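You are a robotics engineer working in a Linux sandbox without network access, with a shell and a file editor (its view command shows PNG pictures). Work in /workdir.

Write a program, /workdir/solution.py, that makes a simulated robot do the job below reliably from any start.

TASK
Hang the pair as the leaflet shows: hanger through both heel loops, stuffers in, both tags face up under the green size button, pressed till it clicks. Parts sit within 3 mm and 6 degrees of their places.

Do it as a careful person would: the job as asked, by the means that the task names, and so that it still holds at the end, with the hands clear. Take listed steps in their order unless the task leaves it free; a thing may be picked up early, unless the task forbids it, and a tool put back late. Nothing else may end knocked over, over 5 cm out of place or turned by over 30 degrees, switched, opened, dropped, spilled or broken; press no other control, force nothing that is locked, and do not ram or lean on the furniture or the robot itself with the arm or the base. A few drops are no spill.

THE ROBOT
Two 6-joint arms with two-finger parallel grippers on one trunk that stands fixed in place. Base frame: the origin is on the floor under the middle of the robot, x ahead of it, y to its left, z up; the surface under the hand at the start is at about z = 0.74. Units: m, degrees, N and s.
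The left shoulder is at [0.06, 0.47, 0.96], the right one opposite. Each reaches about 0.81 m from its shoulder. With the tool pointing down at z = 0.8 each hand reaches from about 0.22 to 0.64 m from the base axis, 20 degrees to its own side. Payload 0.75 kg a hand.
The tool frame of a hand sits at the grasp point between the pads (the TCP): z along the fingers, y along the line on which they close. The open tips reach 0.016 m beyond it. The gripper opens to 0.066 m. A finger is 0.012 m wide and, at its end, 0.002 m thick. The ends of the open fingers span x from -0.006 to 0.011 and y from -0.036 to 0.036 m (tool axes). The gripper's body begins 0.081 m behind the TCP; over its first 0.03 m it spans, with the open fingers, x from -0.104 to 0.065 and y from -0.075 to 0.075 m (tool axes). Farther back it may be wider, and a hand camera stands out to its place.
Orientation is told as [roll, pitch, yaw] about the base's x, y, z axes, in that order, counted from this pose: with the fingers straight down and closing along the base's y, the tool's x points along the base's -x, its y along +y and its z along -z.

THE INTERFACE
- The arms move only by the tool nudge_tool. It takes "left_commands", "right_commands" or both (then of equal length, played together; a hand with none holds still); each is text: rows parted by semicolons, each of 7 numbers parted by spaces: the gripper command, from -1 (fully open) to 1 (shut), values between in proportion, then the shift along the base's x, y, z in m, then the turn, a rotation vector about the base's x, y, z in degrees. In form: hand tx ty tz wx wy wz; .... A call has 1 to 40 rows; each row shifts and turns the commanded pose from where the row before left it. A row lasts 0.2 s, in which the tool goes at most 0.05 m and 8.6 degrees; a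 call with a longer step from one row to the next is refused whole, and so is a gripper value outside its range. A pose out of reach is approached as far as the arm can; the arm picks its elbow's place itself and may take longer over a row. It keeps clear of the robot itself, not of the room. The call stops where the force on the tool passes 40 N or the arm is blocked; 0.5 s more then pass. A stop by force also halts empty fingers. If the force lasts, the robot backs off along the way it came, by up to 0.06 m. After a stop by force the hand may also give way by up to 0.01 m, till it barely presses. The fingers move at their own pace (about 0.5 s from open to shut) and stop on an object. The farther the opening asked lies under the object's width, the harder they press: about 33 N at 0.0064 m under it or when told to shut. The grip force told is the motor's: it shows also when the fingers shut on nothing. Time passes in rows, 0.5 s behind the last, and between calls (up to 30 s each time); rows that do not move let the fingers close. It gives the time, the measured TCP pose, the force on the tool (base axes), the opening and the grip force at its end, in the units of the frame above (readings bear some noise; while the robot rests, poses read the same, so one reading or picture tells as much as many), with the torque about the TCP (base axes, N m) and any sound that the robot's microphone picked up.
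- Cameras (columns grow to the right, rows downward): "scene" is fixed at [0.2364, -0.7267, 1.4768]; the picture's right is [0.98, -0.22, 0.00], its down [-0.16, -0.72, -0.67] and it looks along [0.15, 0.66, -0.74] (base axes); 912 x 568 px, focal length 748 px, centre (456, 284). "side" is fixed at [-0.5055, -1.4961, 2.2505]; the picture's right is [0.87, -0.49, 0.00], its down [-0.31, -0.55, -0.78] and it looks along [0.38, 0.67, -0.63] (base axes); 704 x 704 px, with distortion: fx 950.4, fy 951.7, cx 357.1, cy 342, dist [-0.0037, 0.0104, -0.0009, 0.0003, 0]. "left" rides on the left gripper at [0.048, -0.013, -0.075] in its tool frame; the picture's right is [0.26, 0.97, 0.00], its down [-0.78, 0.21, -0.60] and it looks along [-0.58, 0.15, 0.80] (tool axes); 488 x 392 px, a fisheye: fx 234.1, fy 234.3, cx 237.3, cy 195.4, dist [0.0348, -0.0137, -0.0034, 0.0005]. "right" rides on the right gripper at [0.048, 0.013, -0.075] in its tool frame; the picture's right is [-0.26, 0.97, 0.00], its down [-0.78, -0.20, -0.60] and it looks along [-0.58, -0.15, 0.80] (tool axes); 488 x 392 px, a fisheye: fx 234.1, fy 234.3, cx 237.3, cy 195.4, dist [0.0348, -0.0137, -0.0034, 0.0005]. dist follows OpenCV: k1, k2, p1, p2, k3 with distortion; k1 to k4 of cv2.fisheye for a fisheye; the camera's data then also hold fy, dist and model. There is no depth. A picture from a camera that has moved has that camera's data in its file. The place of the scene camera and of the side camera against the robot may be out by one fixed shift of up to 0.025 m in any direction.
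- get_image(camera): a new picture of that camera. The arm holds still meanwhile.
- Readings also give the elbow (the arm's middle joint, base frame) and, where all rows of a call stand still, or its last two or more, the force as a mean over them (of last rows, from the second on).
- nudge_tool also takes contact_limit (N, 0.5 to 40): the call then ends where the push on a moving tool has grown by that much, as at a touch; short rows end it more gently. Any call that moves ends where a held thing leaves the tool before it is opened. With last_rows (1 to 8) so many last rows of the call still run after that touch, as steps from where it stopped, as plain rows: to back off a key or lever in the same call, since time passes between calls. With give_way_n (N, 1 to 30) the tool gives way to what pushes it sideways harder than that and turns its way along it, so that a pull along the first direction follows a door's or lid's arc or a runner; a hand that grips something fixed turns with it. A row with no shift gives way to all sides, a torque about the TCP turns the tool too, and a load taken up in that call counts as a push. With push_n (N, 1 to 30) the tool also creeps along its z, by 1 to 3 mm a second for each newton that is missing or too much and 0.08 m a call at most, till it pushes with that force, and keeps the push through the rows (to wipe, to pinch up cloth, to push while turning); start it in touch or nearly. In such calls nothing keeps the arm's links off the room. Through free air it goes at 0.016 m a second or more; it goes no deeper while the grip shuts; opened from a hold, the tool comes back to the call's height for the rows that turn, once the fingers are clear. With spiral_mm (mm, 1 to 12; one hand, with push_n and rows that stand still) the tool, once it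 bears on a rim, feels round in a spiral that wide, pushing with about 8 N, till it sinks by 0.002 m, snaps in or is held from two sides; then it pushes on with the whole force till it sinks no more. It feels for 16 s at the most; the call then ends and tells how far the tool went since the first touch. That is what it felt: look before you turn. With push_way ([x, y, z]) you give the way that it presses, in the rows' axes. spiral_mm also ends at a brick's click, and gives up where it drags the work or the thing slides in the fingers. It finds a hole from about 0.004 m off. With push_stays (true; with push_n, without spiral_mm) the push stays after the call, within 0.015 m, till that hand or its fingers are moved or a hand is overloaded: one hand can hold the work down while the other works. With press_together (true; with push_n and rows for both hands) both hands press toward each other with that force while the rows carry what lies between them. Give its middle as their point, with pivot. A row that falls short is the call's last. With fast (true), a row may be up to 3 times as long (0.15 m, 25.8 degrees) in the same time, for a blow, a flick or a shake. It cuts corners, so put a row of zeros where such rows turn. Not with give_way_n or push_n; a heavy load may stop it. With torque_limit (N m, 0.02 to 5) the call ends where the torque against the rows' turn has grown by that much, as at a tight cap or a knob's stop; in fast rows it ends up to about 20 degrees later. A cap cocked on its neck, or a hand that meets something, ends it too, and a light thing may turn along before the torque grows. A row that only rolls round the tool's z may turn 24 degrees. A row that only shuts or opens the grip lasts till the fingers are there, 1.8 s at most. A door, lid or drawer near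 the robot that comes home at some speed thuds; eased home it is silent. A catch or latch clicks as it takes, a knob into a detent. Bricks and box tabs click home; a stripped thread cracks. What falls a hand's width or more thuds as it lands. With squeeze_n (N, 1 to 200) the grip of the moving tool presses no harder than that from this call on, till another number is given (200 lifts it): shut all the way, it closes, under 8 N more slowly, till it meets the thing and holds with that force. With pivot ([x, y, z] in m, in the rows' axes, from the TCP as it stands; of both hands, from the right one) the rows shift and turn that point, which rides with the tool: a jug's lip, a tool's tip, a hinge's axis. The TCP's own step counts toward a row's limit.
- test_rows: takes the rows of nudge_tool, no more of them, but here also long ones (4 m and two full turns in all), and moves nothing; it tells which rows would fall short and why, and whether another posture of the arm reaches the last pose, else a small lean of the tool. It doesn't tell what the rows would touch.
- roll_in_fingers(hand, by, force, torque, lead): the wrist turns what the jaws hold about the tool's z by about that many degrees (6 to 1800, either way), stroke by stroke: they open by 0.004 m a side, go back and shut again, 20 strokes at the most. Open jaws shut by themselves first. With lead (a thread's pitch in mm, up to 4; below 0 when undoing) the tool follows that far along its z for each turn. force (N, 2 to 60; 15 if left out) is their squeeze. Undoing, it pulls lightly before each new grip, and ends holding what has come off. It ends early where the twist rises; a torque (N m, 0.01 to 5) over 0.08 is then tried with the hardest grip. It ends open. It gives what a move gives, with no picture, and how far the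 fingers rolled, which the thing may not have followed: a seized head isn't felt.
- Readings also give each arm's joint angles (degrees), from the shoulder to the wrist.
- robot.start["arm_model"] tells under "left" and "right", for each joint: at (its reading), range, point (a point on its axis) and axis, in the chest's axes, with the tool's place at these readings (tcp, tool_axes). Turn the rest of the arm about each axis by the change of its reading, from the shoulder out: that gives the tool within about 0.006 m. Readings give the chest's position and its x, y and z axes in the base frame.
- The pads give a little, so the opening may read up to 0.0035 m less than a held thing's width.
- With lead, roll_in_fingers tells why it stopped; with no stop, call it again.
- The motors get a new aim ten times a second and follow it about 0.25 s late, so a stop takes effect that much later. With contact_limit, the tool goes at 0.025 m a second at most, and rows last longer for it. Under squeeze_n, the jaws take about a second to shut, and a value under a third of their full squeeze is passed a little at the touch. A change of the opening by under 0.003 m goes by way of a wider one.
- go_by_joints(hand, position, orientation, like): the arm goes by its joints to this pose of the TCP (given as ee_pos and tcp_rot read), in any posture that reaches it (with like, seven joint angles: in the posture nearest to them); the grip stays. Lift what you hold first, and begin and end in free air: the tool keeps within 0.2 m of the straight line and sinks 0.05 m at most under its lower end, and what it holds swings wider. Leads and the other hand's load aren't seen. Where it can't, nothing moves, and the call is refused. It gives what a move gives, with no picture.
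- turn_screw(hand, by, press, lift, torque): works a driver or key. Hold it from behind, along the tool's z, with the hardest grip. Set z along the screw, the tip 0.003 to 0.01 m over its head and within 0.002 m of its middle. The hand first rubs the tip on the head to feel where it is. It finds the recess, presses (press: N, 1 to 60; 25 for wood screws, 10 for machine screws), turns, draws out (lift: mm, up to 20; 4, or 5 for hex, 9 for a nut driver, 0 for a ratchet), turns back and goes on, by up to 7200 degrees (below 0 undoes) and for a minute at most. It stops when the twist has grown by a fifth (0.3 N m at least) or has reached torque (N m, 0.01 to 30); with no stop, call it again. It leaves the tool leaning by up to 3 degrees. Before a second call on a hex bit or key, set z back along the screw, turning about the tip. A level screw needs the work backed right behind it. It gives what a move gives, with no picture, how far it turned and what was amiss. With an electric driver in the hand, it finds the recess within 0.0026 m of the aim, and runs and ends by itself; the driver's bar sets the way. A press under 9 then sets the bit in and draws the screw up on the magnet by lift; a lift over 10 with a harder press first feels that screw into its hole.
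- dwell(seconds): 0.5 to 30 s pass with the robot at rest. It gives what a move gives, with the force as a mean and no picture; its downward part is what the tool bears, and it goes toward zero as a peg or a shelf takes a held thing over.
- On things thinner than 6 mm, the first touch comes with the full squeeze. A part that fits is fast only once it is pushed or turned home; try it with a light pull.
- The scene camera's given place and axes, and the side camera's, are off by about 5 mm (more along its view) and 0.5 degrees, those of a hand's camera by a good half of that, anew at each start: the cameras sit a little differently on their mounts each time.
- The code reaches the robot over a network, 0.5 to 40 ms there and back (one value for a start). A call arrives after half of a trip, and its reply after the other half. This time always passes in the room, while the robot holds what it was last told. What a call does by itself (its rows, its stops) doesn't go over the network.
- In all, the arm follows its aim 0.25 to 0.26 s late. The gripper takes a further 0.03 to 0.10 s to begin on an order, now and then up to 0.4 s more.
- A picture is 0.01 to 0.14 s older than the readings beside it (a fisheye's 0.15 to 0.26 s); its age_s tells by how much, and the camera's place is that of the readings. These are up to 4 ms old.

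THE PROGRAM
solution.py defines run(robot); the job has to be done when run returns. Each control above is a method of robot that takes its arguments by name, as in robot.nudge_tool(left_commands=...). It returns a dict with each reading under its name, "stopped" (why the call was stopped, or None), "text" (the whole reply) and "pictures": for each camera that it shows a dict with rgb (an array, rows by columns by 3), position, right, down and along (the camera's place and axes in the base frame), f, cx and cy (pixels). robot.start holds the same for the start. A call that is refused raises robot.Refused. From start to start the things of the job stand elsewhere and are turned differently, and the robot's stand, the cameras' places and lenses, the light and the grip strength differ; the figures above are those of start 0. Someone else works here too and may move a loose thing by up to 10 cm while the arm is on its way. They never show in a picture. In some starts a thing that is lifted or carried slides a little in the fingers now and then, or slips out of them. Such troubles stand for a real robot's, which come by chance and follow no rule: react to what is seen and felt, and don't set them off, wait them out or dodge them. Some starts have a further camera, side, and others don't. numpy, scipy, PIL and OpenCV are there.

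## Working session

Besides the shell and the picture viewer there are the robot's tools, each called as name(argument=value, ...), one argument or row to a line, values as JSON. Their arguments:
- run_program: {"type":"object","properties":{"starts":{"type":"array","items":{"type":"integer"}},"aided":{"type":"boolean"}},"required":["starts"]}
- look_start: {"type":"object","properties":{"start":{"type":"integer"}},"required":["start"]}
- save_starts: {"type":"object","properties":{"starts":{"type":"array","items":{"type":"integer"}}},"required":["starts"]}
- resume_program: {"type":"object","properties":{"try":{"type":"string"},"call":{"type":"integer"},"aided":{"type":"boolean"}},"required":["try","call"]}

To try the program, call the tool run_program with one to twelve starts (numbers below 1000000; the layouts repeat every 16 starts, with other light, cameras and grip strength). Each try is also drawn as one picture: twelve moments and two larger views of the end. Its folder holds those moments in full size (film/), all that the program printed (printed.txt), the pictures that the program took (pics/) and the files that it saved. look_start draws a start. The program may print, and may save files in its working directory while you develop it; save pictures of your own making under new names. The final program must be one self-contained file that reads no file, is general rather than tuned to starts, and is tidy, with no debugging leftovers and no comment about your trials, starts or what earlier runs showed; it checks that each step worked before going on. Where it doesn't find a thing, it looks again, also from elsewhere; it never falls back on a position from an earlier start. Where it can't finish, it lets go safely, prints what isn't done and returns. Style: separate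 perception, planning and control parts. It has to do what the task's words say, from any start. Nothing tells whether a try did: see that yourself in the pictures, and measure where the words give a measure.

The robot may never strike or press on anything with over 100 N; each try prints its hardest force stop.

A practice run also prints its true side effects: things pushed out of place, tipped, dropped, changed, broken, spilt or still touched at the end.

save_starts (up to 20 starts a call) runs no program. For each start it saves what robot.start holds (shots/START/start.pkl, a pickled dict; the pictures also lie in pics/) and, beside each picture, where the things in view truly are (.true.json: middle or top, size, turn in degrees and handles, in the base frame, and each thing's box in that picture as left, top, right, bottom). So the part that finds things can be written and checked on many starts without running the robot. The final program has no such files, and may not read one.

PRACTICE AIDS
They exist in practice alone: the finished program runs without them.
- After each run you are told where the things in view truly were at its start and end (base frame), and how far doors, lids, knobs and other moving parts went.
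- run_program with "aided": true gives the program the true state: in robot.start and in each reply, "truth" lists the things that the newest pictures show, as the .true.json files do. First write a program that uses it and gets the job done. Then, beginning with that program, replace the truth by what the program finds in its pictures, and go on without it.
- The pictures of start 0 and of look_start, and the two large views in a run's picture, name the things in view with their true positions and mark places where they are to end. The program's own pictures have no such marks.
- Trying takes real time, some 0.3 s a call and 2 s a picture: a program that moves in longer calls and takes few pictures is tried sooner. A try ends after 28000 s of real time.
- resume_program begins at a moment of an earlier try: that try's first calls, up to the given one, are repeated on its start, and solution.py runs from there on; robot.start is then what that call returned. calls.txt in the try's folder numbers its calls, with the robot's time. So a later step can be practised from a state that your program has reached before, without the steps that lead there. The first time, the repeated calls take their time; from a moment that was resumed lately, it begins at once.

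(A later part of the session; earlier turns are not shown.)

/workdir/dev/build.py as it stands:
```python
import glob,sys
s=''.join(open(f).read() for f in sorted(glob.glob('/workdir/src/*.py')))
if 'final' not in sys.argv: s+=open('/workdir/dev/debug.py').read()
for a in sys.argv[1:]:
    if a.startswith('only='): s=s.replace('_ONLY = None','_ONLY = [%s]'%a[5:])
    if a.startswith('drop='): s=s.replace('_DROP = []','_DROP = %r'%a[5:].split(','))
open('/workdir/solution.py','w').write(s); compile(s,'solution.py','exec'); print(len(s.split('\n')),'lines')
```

View /workdir/v/o.png

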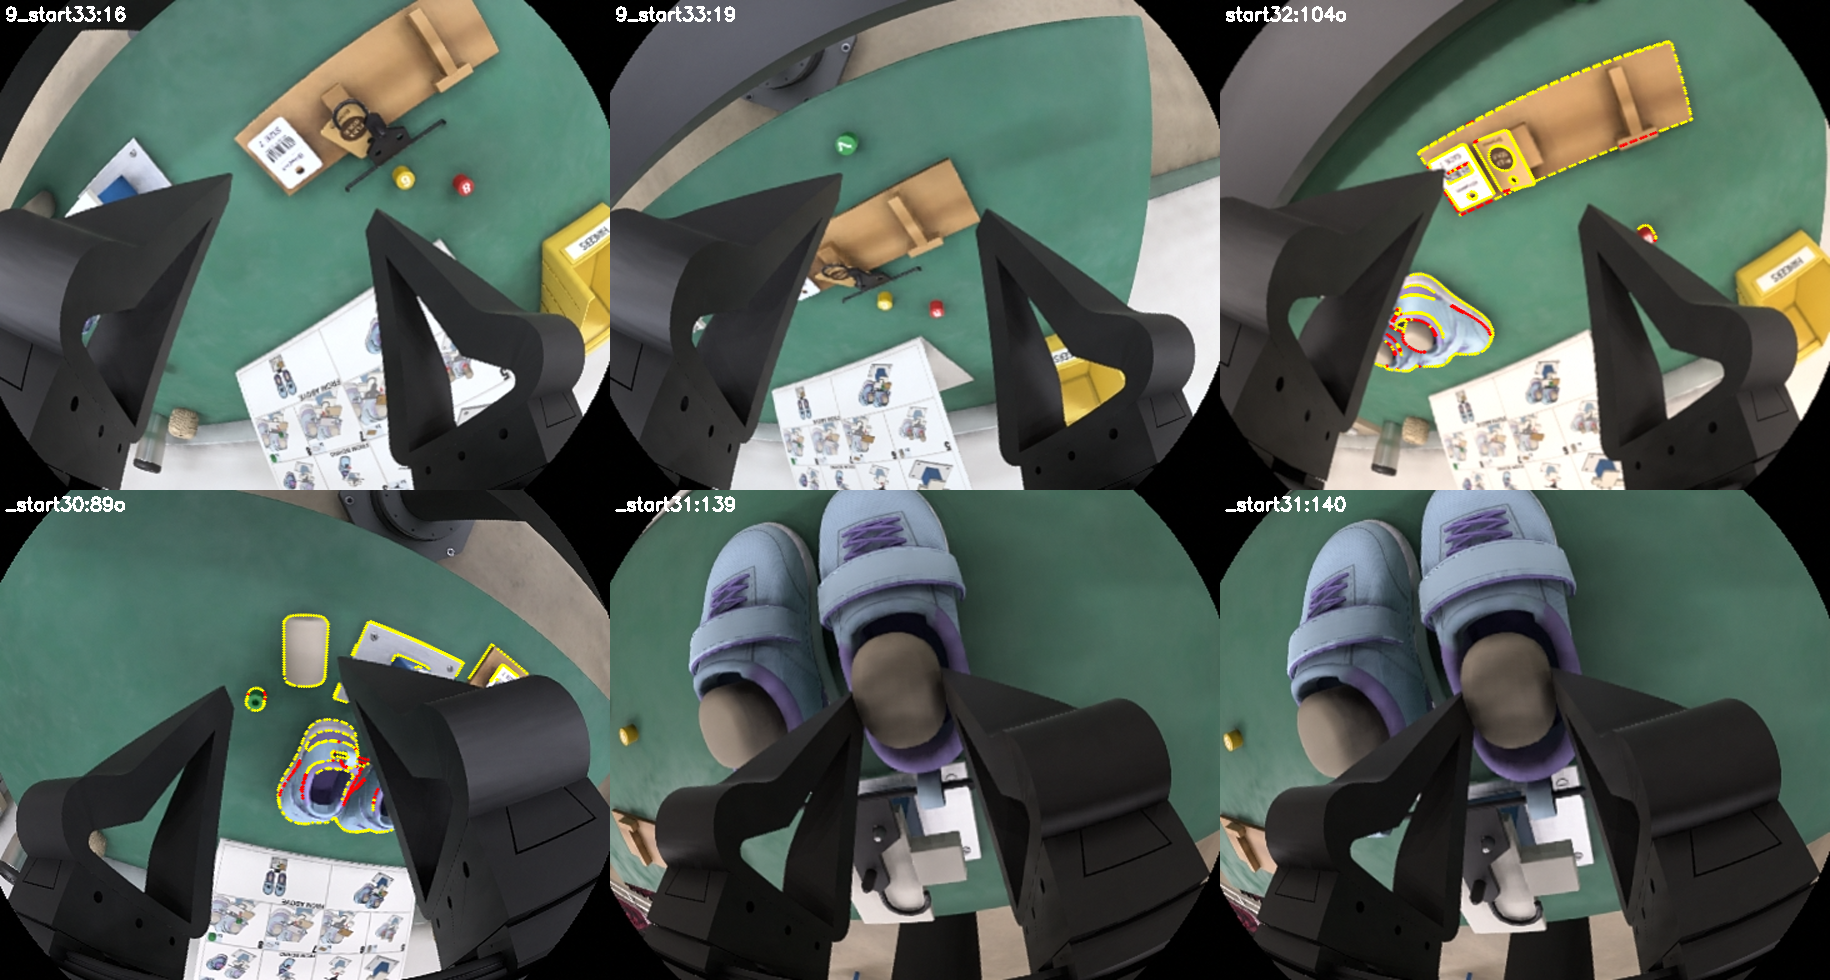

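```bash
cd /workdir && python dev/build.py final && wc -l solution.py && cat src/80_job.py
```

```text
2670 lines
2669 solution.py
# ======================================================================================
# Control: the job
# ======================================================================================

@dataclass
class Handling:
    """How a kind of part is handled; in newtons, millimetres and degrees."""
    squeeze: float
    spot: tuple             # the spot of the part whose place counts
    size: float             # turns count as they show this far from the spot
    drop: float = 0.0       # the height over its place at which it is let go
    slack: float = 1.0      # how much higher or lower will do
    tolerance: float = 1.0  # how exactly it is led in
    accuracy: float = 1.2   # how exactly it is held before it is let go
    limit: float = 2.4      # how exactly it has to lie then
    lean: float = 0.0       # how far it is tipped back on its way in, so that a toe does not drag


HANDLING = {HANGER: Handling(25, (0, 0, 0), 30, slack=2),
            BUTTON: Handling(25, (0, 0, 0), 20),
            STUFFER: Handling(12, (0, 0, 15), 30, drop=3.4, slack=1.5, tolerance=1.5, accuracy=0.9),
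            **dict.fromkeys(SHOES, Handling(25, (40, 0, 55), 50, drop=1, tolerance=1.5, accuracy=1.1, limit=1.8, lean=3)),
            **dict.fromkeys(TAGS, Handling(12, (0, 0, 0), 25, drop=0.5, slack=5))}


class Job:
    """Works through the leaflet, looking after every move."""

    MOST_TRIES, MOST_CORRECTIONS = 12, 3
    WIDER_LIMIT, ASKED_LIMIT, WIDEST_LIMIT = 2.5, 3, 7

    def __init__(self, robot):
        self.robot, self.scene = robot, Scene(robot.start)
        self.arms = {hand: Arm(robot, self.scene, hand) for hand in HANDS}
        self.fixed_cameras = [name for name in self.scene.cameras if name not in HANDS]
        self.steps = leaflet_steps()
        self.planner = Planner(self.scene, self.steps)
        self.grasp = self.origin = self.hand_origin = None

    # ---- looking ----

    def look(self, camera, *watched):
        picture = Picture(self.robot.get_image(camera=camera)["pictures"][camera])
        return self.scene.take_in(camera, picture, watched)

    def audit(self, camera, *watched, trusted=False):
        """Takes a picture.  A loose thing that seems gone from its place, or a watched one that shows
        badly and is not trusted, is checked with the fixed cameras, and looked for anew unless they
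        show it there."""
        sightings = self.look(camera, *watched)
        doubted = [thing for thing, sighting in sightings.items() if self.planner.is_loose(thing)
                   and (sighting.refuted or thing in watched and not (trusted or sighting.good or sighting.hidden))]
        others = [other for other in self.fixed_cameras if other != camera]
        for other in others:
            second = self.look(other) if doubted else {}
            doubted = [thing for thing in doubted if thing not in second or not second[thing].good]
        self.discover(doubted, others + [camera])
        return sightings

    def missing(self):
        return [thing for thing in self.scene.things if not thing.found and (thing.parent is None or thing.parent.found)]

    def discover(self, things, cameras):
        for thing in things:
            if self.scene.discover(thing, cameras) and thing.kind in SHOES:
                for camera in cameras:
                    self.weigh_side(camera, thing)

    def weigh_side(self, camera, shoe):
        if not any(step.thing for step in self.steps if step.kind in SHOES):
            self.scene.weigh_side(camera, shoe)

    def survey(self):
        """Finds the things on a rough map of the table, which aligns the cameras for a true one."""
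        cameras = self.fixed_cameras + list(HANDS)
        for camera in cameras:
            self.scene.take_in(camera, Picture(self.robot.start["pictures"][camera]))
        self.scene.map_table(cameras)
        self.discover(self.missing(), cameras)
        self.scene.table = TableMap()
        self.scene.map_table(cameras)
        for arm in self.arms.values():
            arm.hold_still()
        self.look_round()
        self.scene.map_table(self.fixed_cameras)

    def look_round(self):
        """Clears the fixed cameras' view and looks in their pictures for what is missing."""
        for arm in self.arms.values():
            self.park(arm)
        for camera in self.fixed_cameras:
            self.look(camera)
        self.discover(self.missing(), self.fixed_cameras)

    def look_over(self, spot):
        """Brings a hand's camera over a spot of the table, if one gets there, and looks for what is
        missing.  Returns that camera or None."""
        for hand in HANDS if spot[1] > 0 else HANDS[::-1]:
            arm = self.arms[hand]
            pose = lookout_pose(arm.tool, spot)
            if pose is not None and spot[0] > DECK_EDGE and free_path(self.scene, arm.tool, pose) is not None:
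                self.give_way_to(arm)
                arm.travel(pose)
                self.audit(hand)
                self.discover(self.missing(), [hand])
                self.scene.map_table([hand])
                return hand
        return None

    def search(self, thing):
        """Looks for a thing from ever more places, first where it was last seen."""
        last = thing.middle[:2]
        spots = [np.array([x, y]) for x in (0.3, 0.55) for y in (0.0, -0.3, 0.3, -0.55, 0.55)]
        thing.sought = thing.may_have_toppled = True
        self.look_round()
        for spot in [last] + sorted(spots, key=lambda spot: np.linalg.norm(spot - last)):
            if not thing.found:
                self.look_over(spot)

    def find_missing(self, step):
        """Seeks what a step needs, and once whatever else is missing, as it may be in the way."""
        for thing in self.missing():
            needed = any(part.kind in (JIG, step.kind) for part in [thing] + self.scene.riders(thing))
            if not thing.found and (needed or not thing.sought):
                self.search(thing)

    # ---- moving ----

    def is_parked(self, arm):
        return arm.distance_to(parking_pose(arm.tool)) < 0.04

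    def park(self, arm):
        if not self.is_parked(arm):
            arm.travel(parking_pose(arm.tool))

    def give_way_to(self, arm):
        for other in self.arms.values():
            if other is not arm:
                self.park(other)

    def steer(self, arm, aim, tolerance, check, focus=ON_FINGERTIPS):
        """Moves and looks in turns until the tool is at the pose that aim() gives."""
        for patience in (1, 1.15, 1.3, 1.6, 2, 2.5):
            is_free = arm.reach(aim(), 0.8 * patience * tolerance, focus)
            check()
            if arm.distance_to(aim(), focus) < patience * tolerance:
                return
            if not is_free:
                break
        raise Setback("the %s hand does not get to its place" % arm.hand)

    # ---- picking ----

    def pick(self, arm, thing, grasp):
        kind, planned = thing.kind, {other: other.pose for other in self.scene.things if other.found}
        seen = []

        def aim(height):
            return lambda: raised(thing.pose @ grasp.pose, height)

        def check():
            seen.append(self.audit(arm.hand, thing, trusted=any(seen))[thing].good)
            for other, pose in planned.items():
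                distance, turn, tilt = Goal(None, pose).miss(other)
                if not other.found or distance > 0.02 or max(turn, tilt) > 15 * DEG:
                    raise Surprise("the %s has moved" % other.name)

        above = apply(thing.pose, kind.hull)[:, 2].max() - apply(thing.pose @ grasp.pose, FINGERTIP)[2]
        arm.grip = 1 - 2 * grasp.opening / FULL_GAP
        arm.travel(aim(above + 0.04)())
        thing.loosen(0.2 * thing.leeway() * (thing.parent is None))
        check()
        if not any(seen):
            arm.reach(aim(above + 0.02)(), 3 * MM)
            check()
        if not any(seen):
            self.find_fallen(arm, thing, thing.jolted())
            raise Setback("the hand's camera does not make out the %s" % thing.name)
        if kind in SHOES:
            self.weigh_side(arm.hand, thing)
            if thing.kind is not kind:
                raise Surprise("this is the other shoe")
        self.steer(arm, aim(min(above, 0.022) + 8 * MM), 1.8 * MM, check)
        self.steer(arm, aim(0), 1.2 * MM, check)
        if grasp.on_surface:
            arm.push_down(6)
        arm.shut(HANDLING[kind].squeeze)
        arm.held_gap = arm.tool.gap
        if abs(arm.tool.gap - grasp.width + 1.5 * MM) > 2.6 * MM + 0.08 * grasp.width:
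            arm.open_to(grasp.opening)
            raise Setback("the grip on the %s is amiss" % thing.name)
        self.grasp, self.origin, self.hand_origin = grasp, Goal(thing.parent, thing.local), arm.tool.pose
        thing.attach(arm.tool)
        thing.loosen(0.1 * thing.leeway())
        self.check_load(arm, thing)

    def check_load(self, arm, thing):
        """Measures how the part now sits in the fingers."""
        thing.loosen(0.003 * thing.leeway())
        if not arm.has_lost_its_load():
            sighting = self.look(arm.hand, thing)[thing]
            if sighting.good:
                return
            arm.shut(HANDLING[thing.kind].squeeze)
        if arm.has_lost_its_load() or not self.scene.refind_load(arm.tool, sighting.fit.merit) and sighting.refuted:
            raise Slip("the %s has slipped" % thing.name)

    # ---- placing ----

    def aim_on_the_way(self, thing, goal, shift):
        """Where the tool must be for a held part to be at a shift of a goal's approach."""
        return goal.off(shift) @ frame((0, 0, 0), rot_y(-HANDLING[thing.kind].lean * DEG)) @ inverse(thing.local)

    def bring(self, arm, thing, goal, check):
        """Leads a held part in by its approach and down to its place."""
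        handling = HANDLING[thing.kind]
        focus = Focus(apply(thing.local, np.array(handling.spot) * MM), handling.size * MM)
        tolerance, accuracy = np.array((handling.tolerance, handling.accuracy) if goal.base else (2, 2)) * MM
        leg = goal.leg_of(thing)
        if leg is None:
            arm.rise(0.025)
            check()
            arm.travel(self.aim_on_the_way(thing, goal, goal.approach[0]))
            check()
            slide, turn, tilt = Goal(arm.tool, inverse(self.grasp.pose)).miss(thing)
            if (slide > 4 * MM or max(turn, tilt) > 5 * DEG) and np.isinf(self.planner.placing_cost(thing, goal.track())).any():
                raise Slip("the %s sits too crooked in the fingers" % thing.name)
        for shift in goal.approach[leg or 1:]:
            self.steer(arm, lambda: self.aim_on_the_way(thing, goal, shift), tolerance, check, focus)
        arm.reach(goal.off(handling.drop * MM * UP) @ inverse(thing.local), 0.7 * accuracy, focus, tries=4, learn=False)
        check()

    def back_out(self, arm, thing, goal):
        """Leads a part that is on its way in back along that way."""
        for shift in goal.approach[goal.leg_of(thing) or 0:0:-1]:
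            arm.reach(shifted(arm.tool.pose, (goal.off(shift) - thing.pose)[:3, 3]), 2 * MM, tries=3)

    def put(self, arm, thing, goal):
        """Brings a part to its place, anew until it sits well."""
        handling, hanger = HANDLING[thing.kind], self.scene.one(HANGER)
        presses = thing.kind is BUTTON and goal.base

        def check():
            if goal.base and thing is not hanger:
                self.scene.jostle(hanger if thing.kind in SHOES else goal.base)
            self.check_load(arm, thing)

        for allowed in ((handling.accuracy if goal.base else 3) + np.array([0, 0.2, 0.5, 0.8, 1.2])) * MM:
            try:
                self.bring(arm, thing, goal, check)
                offset = goal.offset(thing) - handling.drop * MM * UP
                if presses:
                    self.press(arm, thing, offset)
                elif np.linalg.norm(offset[:2]) < allowed and abs(offset[2]) < allowed + handling.slack * MM:
                    return
            except Slip:
                raise
            except Setback:
                arm.shut(handling.squeeze)
                check()
            if presses and self.scene.latched:
                return self.square_up(arm, hanger)
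        raise Setback("the %s does not go home" % thing.name)

    def press(self, arm, thing, offset):
        """Presses the button, if it sits on the stud, ever harder until it has clicked."""
        for force in range(8, 33, 6) if offset[2] < 10 * MM or self.scene.latched else ():
            arm.push_down(force)
            if self.scene.latched:
                break
        arm.push_down(0)
        self.check_load(arm, thing)

    def square_up(self, arm, hanger):
        """Turns the hanger, by the button on its stud, to the middle of its play on the pins."""
        for _ in range(6):
            self.scene.jostle(hanger)
            self.look(arm.hand, hanger)
            turn = yaw_of(inverse(self.scene.one(JIG).pose) @ hanger.pose)
            if abs(turn) < DEG:
                break
            arm.reach(hanger.pose @ flat(0, 0, 0, -turn) @ inverse(hanger.pose) @ arm.tool.pose, 0, tries=1, learn=False)

    def let_go(self, arm, thing, goal, opening):
        arm.open_to(opening)
        thing.settle(goal.base, goal.local)
        arm.rise(apply(thing.pose, thing.kind.hull)[:, 2].max() - apply(arm.tool.pose, FINGERTIP)[2] + 0.02)
        sighting = self.look(arm.hand, thing)[thing]
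        if not sighting.good and not sighting.hidden:
            self.find_fallen(arm, thing, thing.jolted())

    def carry_out(self, carry, step):
        arm, thing, goal = self.arms[carry.tool.hand], carry.thing, carry.goal
        self.give_way_to(arm)
        self.pick(arm, thing, carry.grasp)
        step.thing = None
        if thing.kind is BUTTON:
            self.scene.latched = False
        self.put(arm, thing, goal)
        self.let_go(arm, thing, goal, carry.grasp.opening)

    # ---- setbacks ----

    def find_fallen(self, arm, thing, leads):
        """Looks for a part that has not stayed where it was, first at these leads."""
        self.scene.lose(thing)
        thing.leads, thing.may_have_toppled = leads, True
        cameras = [arm.hand] + self.fixed_cameras
        for camera in cameras:
            self.look(camera)
        self.discover([thing], cameras)

    def give_up_load(self, arm, thing, places):
        """Opens a hand that holds its part badly or not at all, and looks where that has gone."""
        leads = [(place.base, place.local) for place in places if np.linalg.norm(place.offset(thing)[:2]) < 0.04]
        leads += [(None, pose) for pose in self.planner.landings(thing)]
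        arm.open_to(min(FULL_GAP, arm.tool.gap + 0.012))
        self.scene.lose(thing)
        arm.rise(0.05)
        arm.open_to(0.05)
        self.find_fallen(arm, thing, leads)

    def unload(self, arm, thing, step):
        """Sets down what a hand still holds: where it is, if that is its place or where it came
        from; else on a free place; else with the hand back where it took hold."""
        arm.shut(HANDLING[thing.kind].squeeze)
        places = [step.goal(self.scene)] * (thing.kind is step.kind) + [self.origin]
        if arm.has_lost_its_load():
            return self.give_up_load(arm, thing, places)
        fast = thing.kind is BUTTON and self.scene.latched
        goal = next((place for place in places if fast or place.miss(thing)[0] < 5 * MM), None)
        if goal is None:
            self.back_out(arm, thing, places[0])
            goal = self.planner.resting_place(thing)
            if goal is None:
                arm.rise(0.025)
                arm.travel(raised(self.hand_origin, 0.04))
                arm.reach(raised(self.hand_origin, 3 * MM), 2 * MM, tries=2, learn=False)
                return self.give_up_load(arm, thing, places)
            self.bring(arm, thing, goal, lambda: self.look(arm.hand, thing))
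        self.let_go(arm, thing, goal, min(FULL_GAP, arm.tool.gap + 0.012))

    def recover(self, step):
        """Gets the hands empty and clear."""
        for arm in self.arms.values():
            for _ in range(4):
                try:
                    load = self.scene.load_of(arm.tool)
                    if load:
                        self.unload(arm, load, step)
                    if not self.is_parked(arm):
                        arm.rise(0.04)
                    break
                except Setback:
                    arm.hold_still()

    # ---- the steps ----

    def is_done(self, step):
        """The limit widens once a step has been corrected or later ones are under way."""
        if step.corrections == self.MOST_CORRECTIONS:
            return step.is_within(self.scene, self.WIDEST_LIMIT)
        if step.corrections or any(later.tries for later in self.steps[self.steps.index(step) + 1:]):
            return step.is_within(self.scene, self.WIDER_LIMIT)
        return step.is_within(self.scene, HANDLING[step.kind].limit)

    def advance(self, step):
        """Makes one carry toward a step."""
        self.audit("scene")
        self.find_missing(step)
        self.planner.take_stock()
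        things = [thing for thing in self.planner.candidates(step) if thing.found]
        if self.is_done(step) or not things or not self.scene.one(JIG).found:
            return
        carry = self.planner.next_carry(step, things)
        if carry is None:
            for spot in [thing.middle for thing in things] + [step.goal(self.scene).pose[:3, 3]]:
                self.look_over(spot[:2])
            raise Setback("no hand can bring the %s" % step.kind.name)
        try:
            self.carry_out(carry, step)
        except Setback as setback:
            self.planner.failures += [] if isinstance(setback, Surprise) else [carry]
            raise

    def work(self):
        """Always turns to the first step that is not done, until none is left or one will not go."""
        while True:
            self.planner.take_stock()
            step = next((step for step in self.steps if not self.is_done(step)), None)
            if step is None or step.tries == self.MOST_TRIES:
                return
            is_correction = step.is_within(self.scene, self.WIDEST_LIMIT)
            try:
                self.advance(step)
            except Setback:
                self.recover(step)
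            step.tries, step.corrections = step.tries + 1, step.corrections + is_correction

    def do(self):
        for stage in (self.survey, self.work, self.look_round):
            try:
                stage()
            except Setback:
                self.recover(self.steps[0])
        undone = [step.kind.name for step in self.steps if not step.is_within(self.scene, self.ASKED_LIMIT)]
        print("Not done: " + ", ".join(undone) if undone else "The pair is hung.")


def run(robot):
    Job(robot).do()
```

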